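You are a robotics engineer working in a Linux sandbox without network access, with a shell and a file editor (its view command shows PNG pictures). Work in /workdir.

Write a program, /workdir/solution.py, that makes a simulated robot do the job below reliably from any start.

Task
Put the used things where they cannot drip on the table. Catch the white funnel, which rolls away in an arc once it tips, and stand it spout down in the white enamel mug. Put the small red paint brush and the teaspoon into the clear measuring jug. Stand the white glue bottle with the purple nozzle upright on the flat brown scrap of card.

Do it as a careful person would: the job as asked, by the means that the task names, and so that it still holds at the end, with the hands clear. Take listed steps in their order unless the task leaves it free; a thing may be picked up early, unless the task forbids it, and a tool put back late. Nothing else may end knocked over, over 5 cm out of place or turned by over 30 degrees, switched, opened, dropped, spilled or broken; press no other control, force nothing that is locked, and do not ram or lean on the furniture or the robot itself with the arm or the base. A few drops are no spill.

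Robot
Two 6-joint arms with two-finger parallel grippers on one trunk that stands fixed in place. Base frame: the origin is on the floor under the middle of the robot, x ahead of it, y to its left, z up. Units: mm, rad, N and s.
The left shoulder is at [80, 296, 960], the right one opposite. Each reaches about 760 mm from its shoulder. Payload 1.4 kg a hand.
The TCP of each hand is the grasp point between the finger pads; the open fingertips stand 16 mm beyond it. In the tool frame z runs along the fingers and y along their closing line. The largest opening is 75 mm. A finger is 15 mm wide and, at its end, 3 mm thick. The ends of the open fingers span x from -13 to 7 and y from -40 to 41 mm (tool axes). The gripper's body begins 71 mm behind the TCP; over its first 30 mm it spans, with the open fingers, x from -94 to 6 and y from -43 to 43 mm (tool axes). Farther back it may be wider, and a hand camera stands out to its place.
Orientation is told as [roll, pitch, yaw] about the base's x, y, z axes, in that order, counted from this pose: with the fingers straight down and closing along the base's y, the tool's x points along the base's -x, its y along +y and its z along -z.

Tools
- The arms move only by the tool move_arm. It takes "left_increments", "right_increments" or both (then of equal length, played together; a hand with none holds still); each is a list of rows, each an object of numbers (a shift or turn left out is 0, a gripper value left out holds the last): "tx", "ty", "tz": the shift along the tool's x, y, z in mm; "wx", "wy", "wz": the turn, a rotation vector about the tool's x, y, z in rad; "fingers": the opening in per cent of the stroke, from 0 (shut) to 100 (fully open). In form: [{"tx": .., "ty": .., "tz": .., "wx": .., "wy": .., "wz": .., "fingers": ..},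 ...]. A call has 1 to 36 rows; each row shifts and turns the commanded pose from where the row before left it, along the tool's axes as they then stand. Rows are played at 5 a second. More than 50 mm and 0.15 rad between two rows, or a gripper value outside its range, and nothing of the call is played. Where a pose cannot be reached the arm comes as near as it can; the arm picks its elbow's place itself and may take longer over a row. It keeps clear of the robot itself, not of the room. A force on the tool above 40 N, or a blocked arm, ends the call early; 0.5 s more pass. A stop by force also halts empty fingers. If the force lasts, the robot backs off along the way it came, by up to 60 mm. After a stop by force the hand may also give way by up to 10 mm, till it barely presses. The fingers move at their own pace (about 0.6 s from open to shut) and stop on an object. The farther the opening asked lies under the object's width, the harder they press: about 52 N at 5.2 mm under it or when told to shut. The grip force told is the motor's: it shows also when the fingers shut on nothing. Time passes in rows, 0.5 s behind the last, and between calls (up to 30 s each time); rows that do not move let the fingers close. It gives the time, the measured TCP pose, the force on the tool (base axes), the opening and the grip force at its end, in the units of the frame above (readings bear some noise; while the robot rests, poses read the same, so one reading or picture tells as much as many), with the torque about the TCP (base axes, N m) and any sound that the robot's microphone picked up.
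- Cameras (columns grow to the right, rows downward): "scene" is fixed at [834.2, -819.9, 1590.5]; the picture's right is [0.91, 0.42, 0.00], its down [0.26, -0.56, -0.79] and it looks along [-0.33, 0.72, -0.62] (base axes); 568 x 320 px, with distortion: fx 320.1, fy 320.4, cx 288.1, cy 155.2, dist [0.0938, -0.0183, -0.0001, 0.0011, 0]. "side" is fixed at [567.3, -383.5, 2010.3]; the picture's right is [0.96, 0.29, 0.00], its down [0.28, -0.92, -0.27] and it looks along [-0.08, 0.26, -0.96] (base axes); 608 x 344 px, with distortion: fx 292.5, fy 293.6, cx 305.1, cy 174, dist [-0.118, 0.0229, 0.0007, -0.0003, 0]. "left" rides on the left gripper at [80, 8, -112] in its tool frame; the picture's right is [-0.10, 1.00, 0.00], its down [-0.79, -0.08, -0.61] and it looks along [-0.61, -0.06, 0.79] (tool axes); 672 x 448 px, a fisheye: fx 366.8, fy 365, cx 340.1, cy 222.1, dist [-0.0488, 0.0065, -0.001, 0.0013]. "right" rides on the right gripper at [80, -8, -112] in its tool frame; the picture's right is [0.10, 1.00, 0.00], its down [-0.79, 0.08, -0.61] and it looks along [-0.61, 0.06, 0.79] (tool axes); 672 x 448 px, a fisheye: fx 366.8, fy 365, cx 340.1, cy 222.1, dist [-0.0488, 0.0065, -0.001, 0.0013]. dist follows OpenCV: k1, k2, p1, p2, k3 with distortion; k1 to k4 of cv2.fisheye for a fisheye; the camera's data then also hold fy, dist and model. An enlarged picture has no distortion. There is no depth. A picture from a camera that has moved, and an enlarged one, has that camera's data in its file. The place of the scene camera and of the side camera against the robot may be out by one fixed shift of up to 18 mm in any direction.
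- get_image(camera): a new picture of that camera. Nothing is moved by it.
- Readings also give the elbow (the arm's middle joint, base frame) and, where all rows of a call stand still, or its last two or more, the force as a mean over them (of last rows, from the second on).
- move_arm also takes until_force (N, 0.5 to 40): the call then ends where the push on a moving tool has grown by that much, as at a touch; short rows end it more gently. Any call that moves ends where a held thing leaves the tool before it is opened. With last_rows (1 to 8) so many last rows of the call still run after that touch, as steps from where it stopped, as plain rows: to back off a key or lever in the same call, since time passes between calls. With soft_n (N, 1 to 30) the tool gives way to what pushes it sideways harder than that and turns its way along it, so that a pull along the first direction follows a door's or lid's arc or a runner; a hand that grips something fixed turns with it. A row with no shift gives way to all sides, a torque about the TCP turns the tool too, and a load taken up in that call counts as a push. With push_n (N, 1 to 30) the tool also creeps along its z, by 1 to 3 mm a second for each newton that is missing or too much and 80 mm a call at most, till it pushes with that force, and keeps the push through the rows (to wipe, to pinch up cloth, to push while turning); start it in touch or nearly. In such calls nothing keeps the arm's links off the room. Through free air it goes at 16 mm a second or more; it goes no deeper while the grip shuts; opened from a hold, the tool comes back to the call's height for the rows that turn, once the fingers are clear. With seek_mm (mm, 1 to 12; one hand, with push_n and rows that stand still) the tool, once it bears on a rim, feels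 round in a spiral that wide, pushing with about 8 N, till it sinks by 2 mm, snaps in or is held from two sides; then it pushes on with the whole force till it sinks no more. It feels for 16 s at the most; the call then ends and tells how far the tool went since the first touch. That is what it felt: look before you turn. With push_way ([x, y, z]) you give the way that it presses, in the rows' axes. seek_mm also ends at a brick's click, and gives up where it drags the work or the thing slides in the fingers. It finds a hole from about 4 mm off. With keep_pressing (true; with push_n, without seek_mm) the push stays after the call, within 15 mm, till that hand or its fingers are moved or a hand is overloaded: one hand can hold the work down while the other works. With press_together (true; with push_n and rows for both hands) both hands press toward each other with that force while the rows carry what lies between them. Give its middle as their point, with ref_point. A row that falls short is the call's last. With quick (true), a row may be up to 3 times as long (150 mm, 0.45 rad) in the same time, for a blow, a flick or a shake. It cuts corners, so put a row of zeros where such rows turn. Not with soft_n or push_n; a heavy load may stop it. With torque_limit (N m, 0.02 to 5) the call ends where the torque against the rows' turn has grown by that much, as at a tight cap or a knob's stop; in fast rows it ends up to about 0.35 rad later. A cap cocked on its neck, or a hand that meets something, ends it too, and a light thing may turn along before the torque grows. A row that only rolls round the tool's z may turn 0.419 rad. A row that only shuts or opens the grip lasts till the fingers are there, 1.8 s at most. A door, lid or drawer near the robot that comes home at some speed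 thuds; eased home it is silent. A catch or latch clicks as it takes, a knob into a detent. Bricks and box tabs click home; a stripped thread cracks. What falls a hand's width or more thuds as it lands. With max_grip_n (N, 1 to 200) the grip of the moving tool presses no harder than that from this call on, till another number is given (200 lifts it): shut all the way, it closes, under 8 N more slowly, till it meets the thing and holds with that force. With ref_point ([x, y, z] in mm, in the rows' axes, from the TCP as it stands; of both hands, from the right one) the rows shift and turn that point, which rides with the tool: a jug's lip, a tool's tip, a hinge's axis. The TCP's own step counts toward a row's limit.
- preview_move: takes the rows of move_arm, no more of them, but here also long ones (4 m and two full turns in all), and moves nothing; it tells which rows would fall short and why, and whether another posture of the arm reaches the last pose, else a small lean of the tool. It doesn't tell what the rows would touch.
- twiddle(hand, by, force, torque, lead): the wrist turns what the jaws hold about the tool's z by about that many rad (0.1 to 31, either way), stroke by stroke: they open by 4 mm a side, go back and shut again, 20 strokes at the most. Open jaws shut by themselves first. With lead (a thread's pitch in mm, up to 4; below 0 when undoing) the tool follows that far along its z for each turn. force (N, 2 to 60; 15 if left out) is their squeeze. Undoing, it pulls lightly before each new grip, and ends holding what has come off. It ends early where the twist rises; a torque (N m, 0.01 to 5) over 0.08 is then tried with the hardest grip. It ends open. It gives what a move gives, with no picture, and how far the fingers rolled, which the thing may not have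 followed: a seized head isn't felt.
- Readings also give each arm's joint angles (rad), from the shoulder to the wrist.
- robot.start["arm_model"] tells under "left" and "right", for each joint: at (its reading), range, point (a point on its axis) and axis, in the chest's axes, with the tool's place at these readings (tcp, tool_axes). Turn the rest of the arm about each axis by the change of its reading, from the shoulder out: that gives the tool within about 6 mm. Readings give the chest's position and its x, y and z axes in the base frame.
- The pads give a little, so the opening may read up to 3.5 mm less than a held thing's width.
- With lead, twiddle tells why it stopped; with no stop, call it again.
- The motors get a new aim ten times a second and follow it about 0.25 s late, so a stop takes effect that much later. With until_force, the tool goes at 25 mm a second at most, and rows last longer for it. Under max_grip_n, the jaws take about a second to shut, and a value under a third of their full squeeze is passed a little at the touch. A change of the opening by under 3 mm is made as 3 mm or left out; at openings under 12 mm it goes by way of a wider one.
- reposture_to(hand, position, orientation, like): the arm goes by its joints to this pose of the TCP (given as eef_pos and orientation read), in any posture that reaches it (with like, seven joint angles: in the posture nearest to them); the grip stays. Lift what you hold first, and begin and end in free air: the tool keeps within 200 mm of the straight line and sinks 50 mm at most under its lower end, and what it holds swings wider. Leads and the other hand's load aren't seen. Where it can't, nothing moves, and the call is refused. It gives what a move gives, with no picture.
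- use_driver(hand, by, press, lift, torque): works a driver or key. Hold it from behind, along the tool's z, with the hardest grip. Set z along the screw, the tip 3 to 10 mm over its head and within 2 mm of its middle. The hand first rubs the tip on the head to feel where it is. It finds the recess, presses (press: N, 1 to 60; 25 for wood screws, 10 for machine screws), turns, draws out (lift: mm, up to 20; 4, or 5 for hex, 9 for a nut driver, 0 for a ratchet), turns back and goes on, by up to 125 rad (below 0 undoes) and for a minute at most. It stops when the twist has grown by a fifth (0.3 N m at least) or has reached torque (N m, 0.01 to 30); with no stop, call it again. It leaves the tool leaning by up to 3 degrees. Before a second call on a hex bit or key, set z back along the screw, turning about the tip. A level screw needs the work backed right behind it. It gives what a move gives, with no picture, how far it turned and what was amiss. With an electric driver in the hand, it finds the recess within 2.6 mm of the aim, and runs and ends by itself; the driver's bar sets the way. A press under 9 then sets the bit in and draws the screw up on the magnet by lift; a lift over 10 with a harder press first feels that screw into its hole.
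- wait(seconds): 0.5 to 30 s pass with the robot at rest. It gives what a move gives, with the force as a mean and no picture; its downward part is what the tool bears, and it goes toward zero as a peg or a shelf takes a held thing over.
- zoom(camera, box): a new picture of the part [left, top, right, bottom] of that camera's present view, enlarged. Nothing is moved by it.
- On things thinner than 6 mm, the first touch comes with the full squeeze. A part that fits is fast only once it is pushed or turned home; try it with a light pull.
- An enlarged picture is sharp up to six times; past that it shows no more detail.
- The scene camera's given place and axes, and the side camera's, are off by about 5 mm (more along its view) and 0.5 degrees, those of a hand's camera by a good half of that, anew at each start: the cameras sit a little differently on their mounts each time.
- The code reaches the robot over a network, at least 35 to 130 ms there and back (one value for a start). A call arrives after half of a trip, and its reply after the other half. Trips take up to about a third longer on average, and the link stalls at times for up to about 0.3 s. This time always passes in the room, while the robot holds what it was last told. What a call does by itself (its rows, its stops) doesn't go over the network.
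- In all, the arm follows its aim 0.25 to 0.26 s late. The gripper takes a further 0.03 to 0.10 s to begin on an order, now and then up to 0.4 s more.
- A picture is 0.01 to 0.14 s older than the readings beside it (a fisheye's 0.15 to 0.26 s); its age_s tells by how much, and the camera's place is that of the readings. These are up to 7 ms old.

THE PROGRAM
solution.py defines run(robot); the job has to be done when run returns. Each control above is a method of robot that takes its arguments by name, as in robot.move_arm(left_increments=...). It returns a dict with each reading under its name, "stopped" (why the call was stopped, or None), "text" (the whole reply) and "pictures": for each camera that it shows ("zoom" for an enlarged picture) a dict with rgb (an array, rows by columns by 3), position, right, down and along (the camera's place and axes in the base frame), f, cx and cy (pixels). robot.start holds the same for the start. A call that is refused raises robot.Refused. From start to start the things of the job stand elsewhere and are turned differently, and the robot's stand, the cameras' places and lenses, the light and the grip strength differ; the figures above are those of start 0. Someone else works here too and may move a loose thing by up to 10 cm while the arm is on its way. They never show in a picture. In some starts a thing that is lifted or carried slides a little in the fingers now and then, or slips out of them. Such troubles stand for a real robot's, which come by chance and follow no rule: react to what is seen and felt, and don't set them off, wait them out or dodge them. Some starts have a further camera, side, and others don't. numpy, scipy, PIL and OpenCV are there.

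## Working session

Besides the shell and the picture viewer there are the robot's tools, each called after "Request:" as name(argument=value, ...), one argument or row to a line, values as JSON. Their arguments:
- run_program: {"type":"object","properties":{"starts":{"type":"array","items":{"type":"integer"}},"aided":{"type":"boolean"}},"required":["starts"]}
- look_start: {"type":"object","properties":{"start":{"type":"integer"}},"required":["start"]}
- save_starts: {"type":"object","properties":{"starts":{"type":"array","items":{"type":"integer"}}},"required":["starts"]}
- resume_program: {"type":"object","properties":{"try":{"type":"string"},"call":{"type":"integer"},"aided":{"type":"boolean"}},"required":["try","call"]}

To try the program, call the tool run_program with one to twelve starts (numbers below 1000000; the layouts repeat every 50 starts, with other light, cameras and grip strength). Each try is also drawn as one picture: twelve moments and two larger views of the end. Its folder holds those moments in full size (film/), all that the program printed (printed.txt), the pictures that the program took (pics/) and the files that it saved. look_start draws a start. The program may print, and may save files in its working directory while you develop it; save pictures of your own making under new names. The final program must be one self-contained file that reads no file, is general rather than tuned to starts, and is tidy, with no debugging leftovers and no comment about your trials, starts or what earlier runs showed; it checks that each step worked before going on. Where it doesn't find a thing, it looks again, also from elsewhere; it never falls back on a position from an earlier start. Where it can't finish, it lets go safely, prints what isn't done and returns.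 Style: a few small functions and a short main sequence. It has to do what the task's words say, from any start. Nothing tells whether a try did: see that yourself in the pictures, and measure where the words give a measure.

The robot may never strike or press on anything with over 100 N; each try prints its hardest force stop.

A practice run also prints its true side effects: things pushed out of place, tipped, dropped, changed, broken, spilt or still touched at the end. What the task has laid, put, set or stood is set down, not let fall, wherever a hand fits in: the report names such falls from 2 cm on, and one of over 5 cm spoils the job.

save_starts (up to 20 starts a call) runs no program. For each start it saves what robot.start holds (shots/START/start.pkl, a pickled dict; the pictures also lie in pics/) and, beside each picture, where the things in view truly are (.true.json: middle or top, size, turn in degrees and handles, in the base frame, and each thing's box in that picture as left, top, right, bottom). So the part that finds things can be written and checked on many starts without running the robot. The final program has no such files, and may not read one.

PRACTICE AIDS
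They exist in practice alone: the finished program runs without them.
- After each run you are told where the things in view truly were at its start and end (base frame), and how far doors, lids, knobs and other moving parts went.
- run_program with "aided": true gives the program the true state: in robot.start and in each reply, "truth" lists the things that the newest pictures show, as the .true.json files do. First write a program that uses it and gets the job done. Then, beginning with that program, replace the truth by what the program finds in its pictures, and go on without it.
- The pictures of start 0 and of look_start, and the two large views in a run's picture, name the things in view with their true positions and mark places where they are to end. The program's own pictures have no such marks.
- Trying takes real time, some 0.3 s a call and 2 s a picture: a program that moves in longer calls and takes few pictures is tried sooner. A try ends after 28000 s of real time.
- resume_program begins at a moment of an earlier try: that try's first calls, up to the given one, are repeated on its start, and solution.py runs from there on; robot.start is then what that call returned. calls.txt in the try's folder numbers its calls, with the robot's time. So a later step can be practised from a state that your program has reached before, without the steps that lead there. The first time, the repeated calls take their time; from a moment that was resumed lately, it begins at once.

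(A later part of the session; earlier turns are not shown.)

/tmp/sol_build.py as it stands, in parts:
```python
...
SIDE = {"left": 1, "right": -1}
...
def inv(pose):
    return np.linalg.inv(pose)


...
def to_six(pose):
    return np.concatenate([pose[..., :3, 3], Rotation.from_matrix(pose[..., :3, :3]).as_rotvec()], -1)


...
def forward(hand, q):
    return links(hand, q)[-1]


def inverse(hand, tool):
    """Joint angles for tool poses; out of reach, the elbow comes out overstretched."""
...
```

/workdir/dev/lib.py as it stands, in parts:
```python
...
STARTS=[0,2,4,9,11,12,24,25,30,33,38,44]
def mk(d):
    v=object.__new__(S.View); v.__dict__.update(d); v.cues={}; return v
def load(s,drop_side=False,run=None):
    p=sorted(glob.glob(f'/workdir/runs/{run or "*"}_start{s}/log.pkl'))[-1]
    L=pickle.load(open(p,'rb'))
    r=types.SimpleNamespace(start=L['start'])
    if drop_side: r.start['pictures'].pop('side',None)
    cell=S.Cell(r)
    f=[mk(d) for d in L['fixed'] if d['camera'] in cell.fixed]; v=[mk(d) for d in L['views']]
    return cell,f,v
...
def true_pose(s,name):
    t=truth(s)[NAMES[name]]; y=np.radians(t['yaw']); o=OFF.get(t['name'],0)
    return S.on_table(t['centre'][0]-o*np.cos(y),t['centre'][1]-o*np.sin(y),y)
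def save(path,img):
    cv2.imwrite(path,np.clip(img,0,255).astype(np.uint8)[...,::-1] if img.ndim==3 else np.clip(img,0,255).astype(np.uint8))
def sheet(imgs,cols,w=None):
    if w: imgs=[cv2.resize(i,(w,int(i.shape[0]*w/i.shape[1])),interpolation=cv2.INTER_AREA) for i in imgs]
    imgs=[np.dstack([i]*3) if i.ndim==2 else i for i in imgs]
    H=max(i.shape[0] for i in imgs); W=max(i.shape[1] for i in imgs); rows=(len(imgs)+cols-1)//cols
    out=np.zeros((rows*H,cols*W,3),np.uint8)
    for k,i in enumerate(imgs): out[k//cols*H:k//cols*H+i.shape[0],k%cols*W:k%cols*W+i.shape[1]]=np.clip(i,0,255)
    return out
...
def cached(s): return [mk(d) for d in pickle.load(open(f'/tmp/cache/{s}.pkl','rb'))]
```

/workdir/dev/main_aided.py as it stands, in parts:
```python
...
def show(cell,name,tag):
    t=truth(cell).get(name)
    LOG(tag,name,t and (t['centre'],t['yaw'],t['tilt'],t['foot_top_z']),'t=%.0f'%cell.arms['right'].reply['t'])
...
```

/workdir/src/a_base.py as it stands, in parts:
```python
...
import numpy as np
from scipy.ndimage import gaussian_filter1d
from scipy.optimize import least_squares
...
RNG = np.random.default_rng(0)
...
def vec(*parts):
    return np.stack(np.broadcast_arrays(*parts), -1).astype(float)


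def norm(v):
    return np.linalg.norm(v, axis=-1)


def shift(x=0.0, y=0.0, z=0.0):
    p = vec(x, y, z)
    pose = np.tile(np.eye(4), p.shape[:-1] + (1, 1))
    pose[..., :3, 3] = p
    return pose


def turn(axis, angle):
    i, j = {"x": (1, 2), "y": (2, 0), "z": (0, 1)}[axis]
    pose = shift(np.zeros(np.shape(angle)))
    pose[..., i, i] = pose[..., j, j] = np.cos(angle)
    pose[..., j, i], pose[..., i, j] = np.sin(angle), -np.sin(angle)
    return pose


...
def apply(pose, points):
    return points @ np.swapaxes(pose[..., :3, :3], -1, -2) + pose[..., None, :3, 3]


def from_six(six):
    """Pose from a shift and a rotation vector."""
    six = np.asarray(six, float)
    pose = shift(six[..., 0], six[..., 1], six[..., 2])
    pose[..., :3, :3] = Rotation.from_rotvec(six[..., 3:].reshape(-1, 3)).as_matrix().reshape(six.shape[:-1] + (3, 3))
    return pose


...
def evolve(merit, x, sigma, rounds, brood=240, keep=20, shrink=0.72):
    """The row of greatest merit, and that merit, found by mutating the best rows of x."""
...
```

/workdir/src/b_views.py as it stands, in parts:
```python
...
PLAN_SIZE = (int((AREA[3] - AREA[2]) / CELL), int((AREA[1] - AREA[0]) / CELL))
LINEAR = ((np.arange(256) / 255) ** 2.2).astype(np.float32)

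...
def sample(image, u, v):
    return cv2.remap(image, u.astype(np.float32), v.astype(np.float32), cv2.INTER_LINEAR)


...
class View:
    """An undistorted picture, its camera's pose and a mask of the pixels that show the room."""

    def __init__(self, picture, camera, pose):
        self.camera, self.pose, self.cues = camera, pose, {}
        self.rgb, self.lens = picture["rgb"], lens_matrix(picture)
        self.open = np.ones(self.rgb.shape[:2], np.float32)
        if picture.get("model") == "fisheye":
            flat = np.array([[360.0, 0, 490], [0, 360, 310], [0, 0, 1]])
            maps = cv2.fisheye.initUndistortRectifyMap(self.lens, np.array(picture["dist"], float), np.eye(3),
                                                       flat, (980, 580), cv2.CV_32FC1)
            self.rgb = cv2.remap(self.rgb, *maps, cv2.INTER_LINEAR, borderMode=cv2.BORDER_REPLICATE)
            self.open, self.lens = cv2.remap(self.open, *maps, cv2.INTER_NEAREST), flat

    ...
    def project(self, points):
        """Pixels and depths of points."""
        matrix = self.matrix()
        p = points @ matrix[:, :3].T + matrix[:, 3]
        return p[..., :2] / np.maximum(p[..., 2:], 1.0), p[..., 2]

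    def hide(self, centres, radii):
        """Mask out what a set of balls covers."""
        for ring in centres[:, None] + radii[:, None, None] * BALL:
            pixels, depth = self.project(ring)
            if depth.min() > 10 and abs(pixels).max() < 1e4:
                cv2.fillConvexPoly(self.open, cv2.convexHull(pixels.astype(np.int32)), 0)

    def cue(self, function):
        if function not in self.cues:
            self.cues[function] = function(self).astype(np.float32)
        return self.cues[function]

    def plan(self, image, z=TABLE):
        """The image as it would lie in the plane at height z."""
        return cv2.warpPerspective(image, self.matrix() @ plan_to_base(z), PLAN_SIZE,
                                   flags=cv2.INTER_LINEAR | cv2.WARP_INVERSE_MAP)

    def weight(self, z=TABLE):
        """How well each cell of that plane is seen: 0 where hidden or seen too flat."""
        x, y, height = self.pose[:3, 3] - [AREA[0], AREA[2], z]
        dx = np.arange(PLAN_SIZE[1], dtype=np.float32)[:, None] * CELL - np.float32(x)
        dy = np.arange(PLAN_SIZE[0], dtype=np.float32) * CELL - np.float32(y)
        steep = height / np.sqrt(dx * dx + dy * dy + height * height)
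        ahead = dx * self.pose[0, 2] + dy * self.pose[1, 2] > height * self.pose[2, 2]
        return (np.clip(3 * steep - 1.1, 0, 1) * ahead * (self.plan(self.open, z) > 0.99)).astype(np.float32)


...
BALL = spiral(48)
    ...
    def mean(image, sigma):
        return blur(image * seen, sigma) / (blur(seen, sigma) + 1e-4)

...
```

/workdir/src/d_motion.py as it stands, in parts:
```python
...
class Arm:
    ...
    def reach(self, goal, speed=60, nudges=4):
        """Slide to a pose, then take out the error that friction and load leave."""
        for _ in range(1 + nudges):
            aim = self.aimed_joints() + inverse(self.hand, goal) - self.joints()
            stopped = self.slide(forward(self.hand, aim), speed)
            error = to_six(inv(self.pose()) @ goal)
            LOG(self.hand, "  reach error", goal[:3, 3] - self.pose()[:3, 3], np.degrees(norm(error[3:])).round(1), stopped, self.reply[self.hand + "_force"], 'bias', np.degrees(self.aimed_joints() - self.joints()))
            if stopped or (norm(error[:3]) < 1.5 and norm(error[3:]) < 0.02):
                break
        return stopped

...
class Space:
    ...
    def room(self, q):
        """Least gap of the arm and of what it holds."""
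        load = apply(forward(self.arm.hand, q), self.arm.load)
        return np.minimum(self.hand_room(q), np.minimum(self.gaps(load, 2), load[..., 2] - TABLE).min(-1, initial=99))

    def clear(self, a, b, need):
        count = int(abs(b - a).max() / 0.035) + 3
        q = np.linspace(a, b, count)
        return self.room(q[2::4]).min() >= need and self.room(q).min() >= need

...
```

```bash
cd /workdir; grep -v "reg " runs/013_start23/log.txt | sed -n '/pick brush/,$p' | sed 's/reach error//; s/None//; s/  */ /g' | cut -c1-150
```

```text
pick brush right 29.6 tool z [0.16, -0.36, -0.92] q [ 0.1 0.2 2. 0.8 -0.4 -1.9]
right [-0.3 -1.4 -0.4] 0.4 [-3.4, 0.9, 0.8] bias [-0.1 1. -0.1 -0.1 -0.6 -0.3]
right [-1.2 0.3 -0.8] 0.3 [0.3, 1.1, 3.2] bias [-0.1 0.8 0.2 -0.3 -0.4 -0.1]
right [-1.2 0.3 -0.8] 0.4 [2.4, 1.8, 4.5] bias [-0.1 0.6 0.6 -0.4 0. 0.1]
right [-1.1 0.1 -0.9] 0.6 [2.6, 1.3, 3.7] bias [-0.3 0.7 0.4 0. 0.5 0.2]
at grip brush ([442.0, -420.0, 887.0], -66.0, 0, [880.0, 893.0]) t=191
width 23.8 54.5 [2.3, 1.6, 3.7]
gripped brush ([445.0, -419.0, 887.0], -71.0, 2, [879.0, 894.0]) t=194
right [ 2.8 1.2 11.4] 2.0 stopped in row 7 (right hand): the held thing left the tool; the commanded pose is now the measured one [-0.6, -0.7, -0.3] b
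lift stopped in row 7 (right hand): the held thing left the tool; the commanded pose is now the measured one 0.0
lifted brush ([430.0, -419.0, 887.0], -68.0, 0, [880.0, 893.0]) t=196
carry brush 31.6 tool z [0.91, 0.12, -0.4] thing z [0.0, 0.0, 1.0] [ 677.7 -266.1 888. ]
right [-0.4 0.8 6. ] 1.0 [-1.9, -1.1, -1.3] bias [ 0.1 -0.3 0.6 -0.7 0.4 0.3]
right [-1.2 -0.5 -0.8] 0.3 [-10.1, -0.3, -6.7] bias [ 0.1 -1.2 2.3 -1.4 0.1 0.4]
hover brush ([430.0, -419.0, 887.0], -68.0, 0, [880.0, 893.0]) t=209
 expected [ 672.1 -265.9 1131. ]
right [ 4.1 -0.4 -1.4] 0.5 [1.8, 0.1, 1.7] bias [ 0.2 0.4 -0.2 0. -0.2 0. ]
right [ 1.1 -0.5 -1.5] 0.6 [-6.1, -0.2, -0.9] bias [ 0.2 0.9 -1. 0.8 -0.3 -0.3]
right [-0.8 0.1 -0.2] 0.2 [0.5, -0.1, 0.5] bias [ 0.3 0.7 -0.6 0.6 -0.5 -0.4]
down brush ([430.0, -419.0, 887.0], -68.0, 0, [880.0, 893.0]) t=217
 width 0.0
released brush ([430.0, -419.0, 887.0], -68.0, 0, [880.0, 893.0]) t=220

retreated brush ([430.0, -419.0, 887.0], -68.0, 0, [880.0, 893.0]) t=222
pick spoon right 25.4 tool z [0.58, -0.11, -0.81] q [ 0.2 0.4 1.7 0.4 -0.2 0.2]
right [ 3.8 -0.7 -1.9] 0.2 [-4.4, -1.3, 0.4] bias [-0.1 0.6 -0.7 0.2 -0.1 -0.3]
right [2.7 0.6 2. ] 0.5 [-4.8, 0.1, 0.0] bias [-0.2 0.7 -1.1 0.1 0.2 -0.5]
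right [-0.8 1. -1.9] 0.2 [-5.5, -0.8, 0.2] bias [-0.1 0.6 -0.5 -0.6 0.2 -0.5]
right [-3.4 0.4 -2.6] 0.6 [-0.8, 0.6, 0.8] bias [ 0. 0.5 0. -0.4 0.2 -0.3]
right [-3.4 -0.5 -1.7] 0.6 [0.2, -0.2, 2.8] bias [ 0.1 0.4 0.4 0.1 0.1 -0.1]
right [-2.9 -1.4 -1.8] 0.8 [6.9, 0.5, 3.0] bias [-0. 0.3 0.5 0.7 0.1 0. ]
right [-3. -0.1 -1.7] 0.7 [6.2, 1.1, 3.2] bias [-0. 0.3 0.7 1.3 0.2 0.1]
at grip spoon ([481.0, -233.0, 887.0], 173.0, 0, [880.0, 894.0]) t=240
width 7.6 53.8 [2.8, 0.8, 1.9]
gripped spoon ([481.0, -232.0, 887.0], 175.0, 2, [880.0, 895.0]) t=243
right [10.8 2.9 17.2] 2.9 [0.1, -1.5, -2.8] bias [ 0.3 -0.2 -1.5 1. -0.3 0.2]
right [-1. -0.7 -3.4] 0.4 [0.4, -0.3, -1.2] bias [ 0.3 -0.6 -0.1 -0.4 -0.6 0.3]
lift 7.8
lifted spoon ([467.0, -231.0, 928.0], 173.0, 10, [909.0, 948.0]) t=246
carry spoon 31.7 tool z [-0.02, 0.6, -0.8] thing z [-0.09, 1.0, 0.0] [ 483.9 -327.2 888. ]
right [1.3 0.7 0.1] 0.4 [-4.4, 0.7, -0.8] bias [-0. 1. -1.3 0.6 0.8 -0.2]
hover spoon ([485.0, -265.0, 927.0], -85.0, 11, [906.0, 948.0]) t=254
 expected [ 474.4 -240.9 938. ]
right [-4. -0.6 -7.2] 0.8 [-0.5, 1.1, 2.0] bias [ 0. 1.1 0.1 -0. 0.5 -0.4]
right [-2.5 0. 0.9] 0.6 [0.2, 0.0, 1.8] bias [0.2 0.6 0.5 0. 0.1 0.1]
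right [-2.1 -2. 0.8] 0.7 [0.0, -1.1, 2.9] bias [ 0.1 0.3 0.8 0.3 -0.3 0.4]
right [-1.9 -0.8 0.5] 0.6 [3.5, 0.5, 2.3] bias [ 0.1 0.1 0.8 0.8 -0.6 0.6]
right [-1.4 -0.7 0.6] 0.6 [5.4, 0.0, 1.6] bias [ 0.2 0.1 0.6 1.4 -1. 0.7]
down spoon ([489.0, -263.0, 887.0], -85.0, 4, [879.0, 895.0]) t=262
 width 7.6
released spoon ([488.0, -263.0, 887.0], -85.0, 5, [879.0, 895.0]) t=265

retreated spoon ([488.0, -263.0, 887.0], -84.0, 5, [879.0, 895.0]) t=267
MOVED spoon [ 9.8 -6.2 0.2] again_spoon
pick spoon right 7.7 tool z [0.1, -0.3, -0.95] q [ 0.4 0.7 1.3 1.2 -0.3 -1.2]
right [-1.5 -4.3 -2.7] 0.8 [0.0, 0.1, 1.8] bias [-0. 0.7 0.3 -0.1 -0.6 -0. ]
right [-0.4 -0.8 2.4] 0.4 [0.3, 0.7, 1.0] bias [-0.1 0.2 0.6 -0.1 -0.6 -0.5]
right [ 1.4 -0.6 -2.2] 0.4 [3.4, 3.8, 3.5] bias [-0.3 0.3 0.9 -0.8 -0.4 -0.6]
right [ 1.4 -0.5 -2.1] 0.5 [1.6, 3.3, 3.9] bias [-0.5 0.3 1.2 -1.6 -0.2 -0.7]
right [ 1.3 -0.4 -1.9] 0.4 [1.3, 3.4, 4.3] bias [-0.7 0.6 1.1 -1.9 -0. -0.6]
right [ 1.2 -0.2 -1.8] 0.4 [-1.7, 3.3, 3.5] bias [-0.9 0.8 1. -2.2 0.2 -0.5]
right [ 1.2 -0.1 -1.8] 0.3 [-1.0, 3.8, 5.6] bias [-1. 1.3 0.6 -2.2 0.4 -0.3]
at grip spoon ([488.0, -263.0, 887.0], -84.0, 5, [879.0, 895.0]) t=284
width 7.8 53.9 [-1.0, 1.8, 3.6]
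gripped spoon ([497.0, -267.0, 887.0], -87.0, 5, [879.0, 895.0]) t=287
right [-2.3 3.9 18.7] 1.8 [-4.8, -2.3, -2.7] bias [ 0.4 -0.7 -0.5 0.2 0.1 0.3]
right [ 0.5 -1.2 2. ] 0.3 [-4.2, -2.1, -2.9] bias [ 0.3 -0.8 -0.8 0.5 -0.1 0.4]
lift 7.8
lifted spoon ([483.0, -263.0, 933.0], -86.0, 4, [925.0, 941.0]) t=290
carry spoon 19.4 tool z [0.85, 0.04, -0.53] thing z [0.24, -0.21, 0.95] [ 698.8 -291.9 889.5]
right [ 1.1 -0.1 -4.1] 0.4 [-0.6, 0.2, 0.5] bias [-0.1 0.6 0.5 -1.2 0.6 0.3]
right [-1.1 0.9 0.2] 0.3 [-0.9, 0.6, 2.0] bias [ 0. 0.4 0.6 -0.9 0.3 0.1]
hover spoon ([704.0, -307.0, 1106.0], 69.0, 94, [1034.0, 1177.0]) t=302
 expected [ 695.3 -311.4 1129.7]
right [-10.4 3.2 -38.7] 6.8 [-6.9, 0.2, 2.2] bias [ 0.4 2.5 0.6 3.8 -0.2 -0.3]
right [-12.6 4.9 -35.8] 6.7 [-3.1, -1.1, 5.5] bias [ 0.7 3.7 1.4 8.5 -0.1 -0.5]
right [ 6.8 1. 10.3] 2.9 [-2.6, -1.6, 8.7] bias [0.7 3.1 2.2 5.4 0.3 0.2]
right [7.4 0.6 9.5] 2.7 [9.3, -2.1, 11.0] bias [0.7 3.1 2.1 3. 0.7 0.7]
right [ 5.1 -0.6 8.6] 2.2 [-7.0, -0.6, 5.4] bias [0.6 2.7 2.4 0.9 0.8 0.6]
down spoon ([704.0, -309.0, 949.0], 157.0, 59, [884.0, 1014.0]) t=314
 width 7.3
released spoon ([704.0, -315.0, 947.0], 147.0, 63, [881.0, 1013.0]) t=316

retreated spoon ([680.0, -314.0, 952.0], 148.0, 74, [882.0, 1022.0]) t=318
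MOVED jug [10. -4.3 0. ] before_bottle
pick bottle left 25.8 tool z [0.56, -0.82, -0.06] q [ 0.2 0.1 2.3 -0.7 -1.1 0.1]
left [ 5.2 -2.2 5.3] 1.0 [-5.3, -0.4, 0.4] bias [-0.3 0.8 -0.2 -0.7 0.5 -0.2]
left [-2.3 -0. -0.6] 0.3 [-3.7, -0.3, -0.1] bias [-0.2 0.5 0.2 -0.5 0.3 -0.2]
left [ 0.4 -0. 0.5] 0.3 [-2.0, 0.2, 2.7] bias [-0.2 0.3 0. 0.2 0.5 0.4]
at grip bottle ([476.0, 222.0, 967.0], 70.0, 0, [880.0, 1055.0]) t=324
width 28.6 54.1 [-2.8, 0.2, 0.2]
gripped bottle ([480.0, 224.0, 968.0], 70.0, 3, [879.0, 1058.0]) t=324
left [-2.9 0.6 11.3] 1.5 stopped in row 7 (left hand): the held thing left the tool; the commanded pose is now the measured one [1.6, -1.4, -0.6] bias
lift stopped in row 7 (left hand): the held thing left the tool; the commanded pose is now the measured one 7.3
lifted bottle ([465.0, 225.0, 969.0], 69.0, 4, [879.0, 1059.0]) t=324
carry bottle 32.0 tool z [0.99, 0.15, -0.05] thing z [0.0, 0.0, 1.0] [729. 90. 883.]
left [-0.7 -0.7 5.5] 1.1 [-9.9, 5.0, -5.2] bias [-0.3 -0.6 -1.5 -3.2 0.6 0.1]
left [-1.6 -0.1 2.1] 0.2 [-4.5, 3.3, -4.2] bias [-0.3 -1.3 -0.5 -3.5 0.5 0.1]
hover bottle ([734.0, 90.0, 997.0], 134.0, 2, [908.0, 1086.0]) t=324
 expected [ 730.6 90.1 1038.4]
left [ -3.7 1.9 -41.2] 6.7 [8.9, -3.4, 1.3] bias [-0.2 -0.5 1.5 0.5 0.2 -0.1]
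left [ -1.7 3.4 -39.1] 6.8 [7.9, -3.9, 4.2] bias [-0.1 1. 1.7 5.7 0.6 -0.4]
left [ -1.1 2.7 -37. ] 5.6 [3.9, -1.6, 6.7] bias [-0. 2.7 2.5 8.8 1.1 -0.2]
left [ -0.2 2.8 -40.9] 6.6 stopped in row 5 (left hand): the arm was blocked; the commanded pose is now the measured one [-2.4, 0.1, 1.4] bias [0. 0. 
down bottle ([735.0, 86.0, 971.0], 135.0, 2, [882.0, 1060.0]) t=324
 width 7.0
released bottle ([738.0, 84.0, 970.0], 135.0, 0, [883.0, 1058.0]) t=324

retreated bottle ([738.0, 84.0, 970.0], 135.0, 0, [883.0, 1058.0]) t=324
```

```bash
cd /workdir && cat > dev/t_model.py <<'EOF'
from lib import *
for run in sys.argv[1:]:
    S_=pickle.load(open(run+'/shots.pkl','rb')); arms=S_[0]['arms']
    for h in SIDE:
        off,mount,given=arms[h]
        print(run[-10:],h,'off',np.degrees(off).round(1),'mount',to_six(inv(given)@mount)[:3].round(1))
        for sh in S_:
            for d in sh['views']:
                if d['camera']==h and d.get('ok'):
                    dq=inverse(h,d['pose']@inv(mount))-d['joints']-off
                    e=(d['pose']@inv(mount))[:3,3]-forward(h,d['joints']+off)[:3,3]
                    if any(k in sh['tag'] for k in ('survey','pre','hover','after')): print('   %-13s'%sh['tag'],'q',d['joints'].round(1),'dq',np.degrees(dq).round(1),'e',e.round(1),'%.2f'%d['likeness'])
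EOF
cd dev && python t_model.py ../runs/013_start0 ../runs/013_start10
```

```text
013_start0 left off [-0.2 -0.6  0.4 -0.9  0.2 -1.6] mount [ 0.1  1.  -0.1]
   survey        q [-0.7  0.1  1.3  1.4  0.4  1.9] dq [-0.1 -0.3  0.2 -0.  -0.1 -0.2] e [-1.3 -0.2  0.6] 0.69
   survey        q [ 0.2  0.5  0.7  1.4 -0.3  1.8] dq [ 0.1 -0.2  0.4 -0.2 -0.   0. ] e [-0.2  0.4 -0.5] 0.71
   survey        q [-0.4  0.1  1.1  1.4  0.1 -0.4] dq [ 0.  -0.2  0.1 -0.  -0.1 -0. ] e [-0.5  0.2  0.4] 0.75
   survey        q [ 0.2  0.2  1.3  0.9 -0.4 -1.9] dq [ 0.1  0.1 -0.1  0.1 -0.2  0.3] e [-0.3  0.2 -0.1] 0.79
   survey        q [ 0.6  0.5  0.9  1.1 -0.7 -1.8] dq [ 0.1  0.1  0.  -0.  -0.   0.1] e [ 0.1  0.5 -0.8] 0.77
   hover_funnel  q [-0.2  0.6  0.7  1.4 -0.1  1.6] dq [-0.1 -1.   2.1 -1.1  0.1 -0.1] e [-1.6 -0.6 -1.9] 0.79
   after_funnel  q [-0.2  0.4  1.2  1.2 -0.1  1.6] dq [-0.1 -0.6  1.2 -0.7  0.1 -0.1] e [-1.8 -0.4 -1.2] 0.74
013_start0 right off [-1.  -0.2  0.3  1.7  2.9  2.8] mount [-2.5 -1.5  3.3]
   survey        q [ 0.7  0.1  1.3  1.4 -0.4 -1.9] dq [-0.1 -0.1  0.3 -0.1 -0.1  0. ] e [-0.2 -0.8 -0.9] 0.72
   survey        q [-0.2  0.5  0.7  1.4  0.3 -1.8] dq [-0.  -0.  -0.   0.1  0.2 -0.1] e [-0.2  0.3  0.3] 0.63
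   survey        q [ 0.4  0.1  1.1  1.4 -0.1  0.4] dq [-0.1  0.1 -0.2  0.   0.  -0. ] e [ 0.8 -0.5  0.4] 0.66
   survey        q [-0.2  0.2  1.3  0.9  0.4  1.9] dq [-0.1  0.1 -0.2  0.2  0.1 -0.1] e [ 0.3 -0.6  0.2] 0.66
   survey        q [-0.6  0.5  0.9  1.1  0.7  1.9] dq [ 0.   0.1 -0.1  0.   0.1  0.1] e [0.3 0.1 0.3] 0.65
   pre_funnel    q [ 0.6  0.4  1.5  0.4 -0.7  0.4] dq [-0.   0.1  0.3 -0.2 -0.1 -0.4] e [-0.3 -1.3 -3. ] 0.90
   hover_funnel  q [ 0.2  0.4  1.6 -0.4  1.   1.7] dq [-0.4 -0.1  0.   1.7  0.5 -1.2] e [-0.  -3.1 -3.7] 0.75
   after_funnel  q [ 0.1  0.3  1.7 -0.4  1.1  1.7] dq [-0.4 -0.1 -0.2  2.2  0.4 -1.7] e [-0.2 -2.8 -2.7] 0.73
   pre_brush     q [-0.6  0.8  0.8  1.3  0.2  0.8] dq [ 0.2  1.1 -2.3  1.1  0.4  0.3] e [4.1 0.7 1.8] 0.67
   pre_spoon     q [0.  0.6 1.2 1.4 0.3 1. ] dq [-0.5  1.2 -2.3  0.7 -0.1 -0.1] e [ 6.7 -3.4  1.2] 0.64
   after_spoon   q [ 0.1  0.7  0.8  0.8 -0.6  0.4] dq [ 0.   0.3  0.1 -0.1  0.2 -0.1] e [ 0.8  0.7 -3. ] 0.49
13_start10 left off [0.3 0.2 0.2 2.  0.  1.7] mount [ 3.5 -2.6  1.1]
   survey        q [-0.7  0.1  1.3  1.4  0.4  1.9] dq [ 0.2  0.1  0.3 -0.4  0.2  0.2] e [ 1.7  0.7 -1.6] 0.67
   survey        q [ 0.2  0.5  0.7  1.4 -0.3  1.8] dq [-0.   0.1 -0.4  0.2 -0.1 -0.1] e [ 0.3 -0.6  0.8] 0.78
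   survey        q [-0.4  0.1  1.1  1.4  0.1 -0.4] dq [ 0.1  0.  -0.  -0.1  0.2  0.2] e [ 0.7  1.  -0.1] 0.75
   survey        q [ 0.2  0.2  1.3  0.9 -0.4 -1.9] dq [-0.1 -0.1  0.1 -0.1 -0.  -0. ] e [-0.3 -0.8  0.2] 0.75
   survey        q [ 0.6  0.5  0.9  1.1 -0.7 -1.8] dq [-0.1 -0.5  0.8 -0.5 -0.  -0.4] e [-0.4 -0.8  0.3] 0.72
   hover_funnel  q [-0.4  0.7  0.5  1.3  0.3  0.8] dq [ 0.1 -1.   1.9 -1.  -0.1  0.4] e [-0.5  0.7 -0.4] 0.68
   after_funnel  q [-0.4  0.5  1.   1.1  0.3  0.7] dq [ 0.4  0.2 -0.1 -0.   0.   0.4] e [ 1.7  3.  -0.6] 0.67
13_start10 right off [ 0.5 -0.3 -0.1 -1.5  0.8 -0.3] mount [ 2.8  1.7 -2.2]
   survey        q [ 0.7  0.1  1.3  1.4 -0.4 -1.9] dq [ 0.2 -0.2  0.4 -0.1 -0.1  0.3] e [-1.2  0.5 -0.7] 0.68
   survey        q [-0.2  0.5  0.8  1.4  0.3 -1.8] dq [ 0.  -0.4  1.  -0.6 -0.  -0. ] e [-0.2  0.1 -1. ] 0.71
   survey        q [ 0.4  0.1  1.1  1.4 -0.1  0.4] dq [ 0.2 -0.4  0.4 -0.2 -0.2  0.2] e [-1.   0.4  0.4] 0.72
   survey        q [-0.2  0.2  1.3  0.9  0.4  1.9] dq [-0.1 -0.1  0.   0.1  0.1 -0.1] e [-0.8 -0.3  0.7] 0.69
   survey        q [-0.6  0.5  0.9  1.1  0.7  1.8] dq [-0.1 -0.1  0.2 -0.1  0.1 -0.2] e [-0.9 -0.7 -0. ] 0.70
   hover_funnel  q [0.4 0.5 1.4 0.3 0.9 1.5] dq [ 0.2 -0.2  0.7  0.1 -0.1 -0.2] e [-2.7  0.4 -3. ] 0.69
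   after_funnel  q [0.3 0.4 1.4 0.5 1.  1.4] dq [ 0.2 -0.4  1.1 -0.5 -0.1 -0.1] e [-2.7  0.5 -2.6] 0.62
   pre_brush     q [-0.1  0.6  1.1  1.4 -0.2 -1.3] dq [-0.2 -1.   2.  -1.4  0.2  0.1] e [-2.7 -0.9 -2.5] 0.61
   pre_spoon     q [0.3 0.9 0.7 1.4 0.  0.1] dq [-0.  -1.7  3.9 -2.1 -0.3  0.2] e [-2.6 -1.7 -3.3] 0.76
```

```bash
cd /workdir && cat > src/c_shapes.py <<'EOF'


# ---------------------------------------------------------------- shapes of the things

# Weights for the logs of red, green and blue that make a part stand out from the table.
WHITE, PALE, RED, PURPLE, TAN, GLASS = np.array([[-2.5, 0, 5], [-6, 0, 5], [7, -7, 0], [-1, -5, 6], [-8, 14, 0], [-8, 0, 20]])


def marks(points, normals, colour, line=False):
    """Rows of point, outward normal, colour weights, and whether the part shows as a line instead of an edge."""
    return np.hstack([points, normals / norm(normals)[:, None], np.tile([*colour, line], (len(points), 1))])


def lathe(colour, *rows, pitch=5.0):
    """Marks on a body with oval sections, from rows of z, half sizes along x and y, and x of the middle."""
    rows = np.array([(*row, row[1], 0) if len(row) == 2 else (*row, 0)[:4] for row in rows], float)
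    run = np.r_[0, np.cumsum(norm(np.diff(rows[:, :3], axis=0)))]
    fine = np.array([np.interp(np.arange(0, run[-1], 0.1), run, column) for column in rows.T]).T
    fine = gaussian_filter1d(fine, 5, axis=0, mode="nearest")
    slope = np.gradient(fine, axis=0)
    bend = abs(np.gradient(np.unwrap(np.arctan2(slope[:, 0], slope[:, 2]))))
    index = np.unique(np.cumsum(norm(slope[:, :3]) / pitch + bend / 0.25).astype(int), return_index=True)[1]
    rings = []
    for (z, a, b, x), (dz, da, db, dx) in zip(fine[index], slope[index]):
        angle = np.linspace(0, 2 * np.pi, max(24, 4 * int(1.5 * max(a, b) / pitch)), endpoint=False)
        c, s = np.cos(angle), np.sin(angle)
        reach = np.hypot(a * c, b * s)
        rings.append(marks(vec(x + a * a * c / reach, b * b * s / reach, z),
                           vec(c * dz, s * dz, -(a * da * c * c + b * db * s * s) / reach - dx * c), colour))
    return np.vstack(rings)


def wire(colour, path, radius):
    """Marks on a wire along a path; one of no thickness shows as a line."""
    along = np.gradient(path, axis=0)
    first = np.cross(along, [0.3, 0.7, 0.65])
    first, second = (v / norm(v)[:, None] for v in (first, np.cross(along, first)))
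    normals = np.vstack([np.cos(a) * first + np.sin(a) * second for a in np.arange(24) * np.pi / 12])
    return marks(np.tile(path, (24, 1)) + radius * normals, normals, colour, radius == 0)


def ring(radius, z, beak=0):
    angle = np.arange(0, 2 * np.pi, 5 / radius)
    radius = radius + beak * np.exp(-((angle - np.pi) / 0.3) ** 2)
    return vec(radius * np.cos(angle), radius * np.sin(angle), z)


def ear(x, z, wide, high):
    angle = np.linspace(-1.5, 1.5, 22)
    return vec(x + wide * np.cos(angle), 0, z + high * np.sin(angle))


def moved(pose, part):
    return np.hstack([apply(pose, part[:, :3]), part[:, 3:6] @ pose[:3, :3].T, part[:, 6:]])


def thinned(points, pitch):
    return points[np.unique(np.round(points[:, :3] / pitch), axis=0, return_index=True)[1]]


# Each thing's z axis points up when the thing is where it belongs; handles and the funnel's tab point along x.
FLAT = turn("y", -np.pi / 2)
PARTS = {
    "funnel": [lathe(WHITE, (0, 4), (0, 6), (52, 8.2), (117, 55.5), (117, 57.5), (125, 57.5), (125, 54)),
               moved(shift(z=124) @ inv(FLAT), lathe(WHITE, (59, 1, 11), (73, 1, 11), (77, 1, 7), (77, 0.5, 1)))],
    "mug": [lathe(WHITE, (0, 36), (0, 39), (4, 41), (76, 41), (80, 41), (80, 38)), wire(-WHITE, ring(41, 79), 0),
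            wire(WHITE, ear(41, 48, 31, 23), 4)],
    "jug": [lathe(PALE, (5, 48), (140, 58.5)), wire(GLASS, ring(47, 3), 0), wire(GLASS, ring(58, 144, 13), 0),
            wire(PALE, ear(55, 85, 41, 44), 6)],
    "bottle": [lathe(PURPLE, (132, 14.5), (149, 14.5), (151, 7), (175, 2.5), (175, 1)),
               lathe(PALE, (0, 28, 16), (0, 31, 19), (4, 33, 21), (105, 33, 21), (128, 15, 14), (131, 13))],
    "brush": [lathe(PALE, (0, 1, 2), (0, 4, 19), (38, 6, 20), (40, 6.5, 20.5), (78, 6.5, 20.5)),
              lathe(RED, (80, 6, 19), (104, 5, 8), (120, 5, 6.5), (150, 5, 11.5), (166, 4, 10), (176, 1, 2))],
    "spoon": [lathe(PALE, (0, 1, 2, 2), (8, 3, 10), (24, 5, 14.5, -2), (38, 3, 10, -1), (46, 1.5, 3, 2),
                    (62, 1.5, 2, 5), (100, 1.5, 3.5, 2), (132, 1.5, 4.5, -4), (140, 1, 2, -5), pitch=4)],
    "card": [moved(shift(z=2) @ FLAT, lathe(TAN, (-60, 0.5, 1), (-60, 1, 40), (60, 1, 40), (60, 0.5, 1)))],
}
MARKS = {name: np.vstack(parts) for name, parts in PARTS.items()}
SHAPES = {name: thinned(rows[:, :3], 4) for name, rows in MARKS.items()}
RESTS = {"funnel": [shift(z=125) @ turn("x", np.pi), shift(55, 0, 5.5) @ turn("y", -1.155)],
         "bottle": [shift(), shift(88, 0, 21) @ FLAT @ turn("z", np.pi / 2)],
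         "brush": [shift(88, 0, 6.5) @ FLAT], "spoon": [shift(70, 0, 7) @ FLAT],
         "mug": [shift()], "jug": [shift()], "card": [shift()]}
EOF
cat > src/c_sight.py <<'EOF'


# ---------------------------------------------------------------- fitting and finding things

STEP = 0.75
ACROSS = np.arange(-28, 29) * STEP  # where the colours are sampled across an outline


def logs(view):
    return np.log(view.rgb + np.float32(14))


def outline(name, pose, view, rows):
    """The marks that the view shows on the thing's outline, in the base frame."""
    rows = moved(pose, rows)
    rays = rows[:, :3] - view.pose[:3, 3]
    rays /= norm(rays)[:, None]
    facing = (rays * rows[:, 3:6]).sum(1)
    rows[:, 3:6] -= facing[:, None] * rays
    rows = rows[np.argsort(abs(facing))[:np.count_nonzero(abs(facing) < 0.15)]]
    pixels, depth = view.project(rows[:, :3])
    rows = rows[sample(view.clear, *pixels.T[:, None])[0] * (depth > 30) > np.maximum(depth, 0)] if len(rows) else rows
    if name != "jug" and len(rows):
        pixels, depth = view.project(rows[:, :3] + 4.5 * rows[:, 3:6])
        apart = cKDTree(view.project(apply(pose, SHAPES[name]))[0]).query(pixels)[0] * depth / view.lens[0, 0]
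        rows = rows[(apart > 3.3) | (rows[:, 9] > 0)]
    return thinned(rows, 4)


def responses(name, pose, views, rows=None):
    """Marks on the outlines, their weights, and how much like an outline the pictures look across each."""
    found = [(np.zeros((0, 10)), np.zeros(0), np.zeros((0, len(ACROSS))))]
    for view in views:
        if not view.shows(apply(pose, SHAPES[name][::25])):
            continue
        own = outline(name, pose, view, MARKS[name] if rows is None else rows)
        if len(own):
            pixels, depth = view.project(own[:, None, :3] + ACROSS[:, None] * own[:, None, 3:6])
            u, v = np.moveaxis(pixels, -1, 0)
            tone = np.einsum("nsc,nc->ns", sample(view.cue(logs), u, v), own[:, 6:9])
            sharp = view.lens[0, 0] / np.median(depth)
            sigma = max(0.8, 1 / sharp) / STEP
            answer = np.where(own[:, 9:] > 0, -2 * sigma ** 2 * gaussian_filter1d(tone, sigma, order=2),
                              -2.5 * sigma * gaussian_filter1d(tone, sigma, order=1))
            seen = minimum_filter1d(sample(view.clear, u, v) > depth, 7)
            found.append((own, seen[:, len(ACROSS) // 2] * np.clip(sharp, 0.4, 2), answer / (1 + abs(answer)) * seen))
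    return [np.concatenate(column) for column in zip(*found)]


def fit(name, pose, views, frame, doubt, blurs=(4, 2, 0.7)):
    """Move a pose in a frame's axes, as far as doubt allows, till its outlines fit. Returns pose, match and weight."""
    total, doubt = np.zeros(6), np.array(doubt, float)
    for width in blurs:
        now = frame @ from_six(total)
        own, weight, answer = responses(name, now @ inv(frame) @ pose, views)
        if weight.sum() < 5:
            return pose, 0.0, 0.0
        own, table = moved(inv(now), own), gaussian_filter1d(np.maximum(answer, -0.1), width / STEP) * np.sqrt(1 + width)
        lever, table = np.hstack([own[:, 3:6], np.cross(own[:, :3], own[:, 3:6])]) / STEP, table.astype(np.float32)

        def merit(x):
            u = x @ lever.T + len(ACROSS) // 2
            found = sample(table, u, np.broadcast_to(np.arange(len(own)), u.shape)) @ weight / (weight.sum() + 20)
            return found - 0.006 * (((x + total) / (doubt + 1e-9)) ** 2).sum(1)

        sigma = doubt * min(1, 3 * width / doubt[:3].max())
        total += evolve(merit, RNG.normal(size=(150, 6)) * sigma * np.linspace(0, 1.3, 150)[:, None], sigma / 3, 7, 60, 8)[0]
    pose = frame @ from_six(total) @ inv(frame) @ pose
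    return (pose, *match(name, pose, views))


def match(name, pose, views, rows=None):
    """How well the pictures show a thing's outline at a pose, from 0 to 1, and how much of it they could show."""
    _, weight, answer = responses(name, pose, views, rows)
    return answer[:, abs(ACROSS) < 1.6].max(1) @ weight / (weight.sum() + 10), weight.sum()


def middle(name, pose):
    return apply(pose, SHAPES[name]).mean(0)


def fit_resting(name, pose, views, doubt=7):
    spin = 0 if name in ("funnel", "mug", "jug") and abs(pose[2, 2]) > 0.9 else 0.15
    return fit(name, pose, views, shift(*middle(name, pose)), (doubt, doubt, 0, 0, 0, spin))


def best_spin(name, pose, views):
    """The pose turned about the thing's axis so that its last part, the one that isn't round, fits best."""
    poses = pose @ turn("z", np.arange(36) * np.pi / 18)
    scores = [match(name, p, views, PARTS[name][-1 if name != "jug" else -2])[0] for p in poses]
    return poses[gaussian_filter1d(scores, 0.7, mode="wrap").argmax()]
EOF
python - <<'EOF'
p='/workdir/src/b_views.py'; s=open(p).read()
s=s.replace('''    """An undistorted picture, its camera's pose and a mask of the pixels that show the room."""''','''    """An undistorted picture, its camera's pose, and for each pixel how far the sight is clear."""''')
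s=s.replace("self.open = np.ones(self.rgb.shape[:2], np.float32)","self.clear = np.full(self.rgb.shape[:2], FAR, np.float32)")
s=s.replace("self.open, self.lens = cv2.remap(self.open, *maps, cv2.INTER_NEAREST), flat","self.clear, self.lens = cv2.remap(self.clear, *maps, cv2.INTER_NEAREST), flat")
s=s.replace('''        for ring in centres[:, None] + radii[:, None, None] * BALL:
            pixels, depth = self.project(ring)
            if depth.min() > 10 and abs(pixels).max() < 1e4:
                cv2.fillConvexPoly(self.open, cv2.convexHull(pixels.astype(np.int32)), 0)
''','''        pixels, depths = self.project(centres[:, None] + radii[:, None, None] * BALL)
        cover = np.full_like(self.clear, FAR)
        for k in np.argsort(-depths.min(1)):
            if depths[k].min() > 10 and abs(pixels[k]).max() < 1e4:
                cv2.fillConvexPoly(cover, cv2.convexHull(pixels[k].astype(np.int32)), depths[k].min())
        self.clear = np.minimum(self.clear, cover)

    def shows(self, points):
        pixels, depth = self.project(points)
        return (((pixels > 0) & (pixels < self.clear.shape[::-1])).all(1) & (depth > 30)).any()
''')
s=s.replace("(self.plan(self.open, z) > 0.99)","(self.plan(self.clear, z) > 0.99 * FAR)")
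s=s.replace("LINEAR = ","FAR = 3000.0\nLINEAR = ")
open(p,'w').write(s)
p='/workdir/src/a_base.py'; s=open(p).read()
s=s.replace("import gaussian_filter1d","import gaussian_filter1d, minimum_filter1d")
open(p,'w').write(s)
p='/workdir/dev/lib.py'; s=open(p).read()
s=s.replace("v.cues={}; return v","v.cues={}\n    if 'open' in d: v.clear=v.__dict__.pop('open')*np.float32(3000)\n    return v")
s+='''
def draw(view,name,pose,col=(0,255,0),scale=1,crop=None):
    """crop round the thing with the outline marks"""
    p,d=view.project(apply(pose,SHAPES[name])); lo,hi=p.min(0),p.max(0); c=(lo+hi)/2; r=max((hi-lo).max()*0.62,20)
    k=(crop or 300)/(2*r); M=np.array([[k,0,-k*(c[0]-r)],[0,k,-k*(c[1]-r)]])
    im=cv2.warpAffine((view.rgb*(0.6+0.4*(view.clear>2900)[...,None])).astype(np.uint8),M,(crop or 300,)*2,flags=cv2.INTER_CUBIC)
    own=outline(name,pose,view,MARKS[name])
    for q in view.project(own[:,:3])[0]: cv2.circle(im,tuple(map(int,np.round(M@[*q,1]))),1,col,-1)
    return im,len(own)
'''
open(p,'w').write(s)
EOF
cat > dev/t_over.py <<'EOF'
from lib import *
out=[]
for name in sys.argv[1].split(','):
    c=[]
    for s in STARTS[:8]:
        T=true_pose(s,name)@RESTS[name][0]
        for v in cached(s):
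            p,d=v.project(apply(T,SHAPES[name]))
            if d.min()>30 and (sample(v.clear,*p.T[:,None])[0]>2900).mean()>0.93: c.append((v.lens[0,0]/d.mean(),v,T))
    c.sort(key=lambda x:-x[0])
    out+=[draw(v,name,T,crop=330)[0] for _,v,T in c[:6]]
save('/tmp/a.png',sheet(out,6))
EOF
cd dev && python t_over.py funnel,mug,jug,bottle
```

```text
(no output)
```

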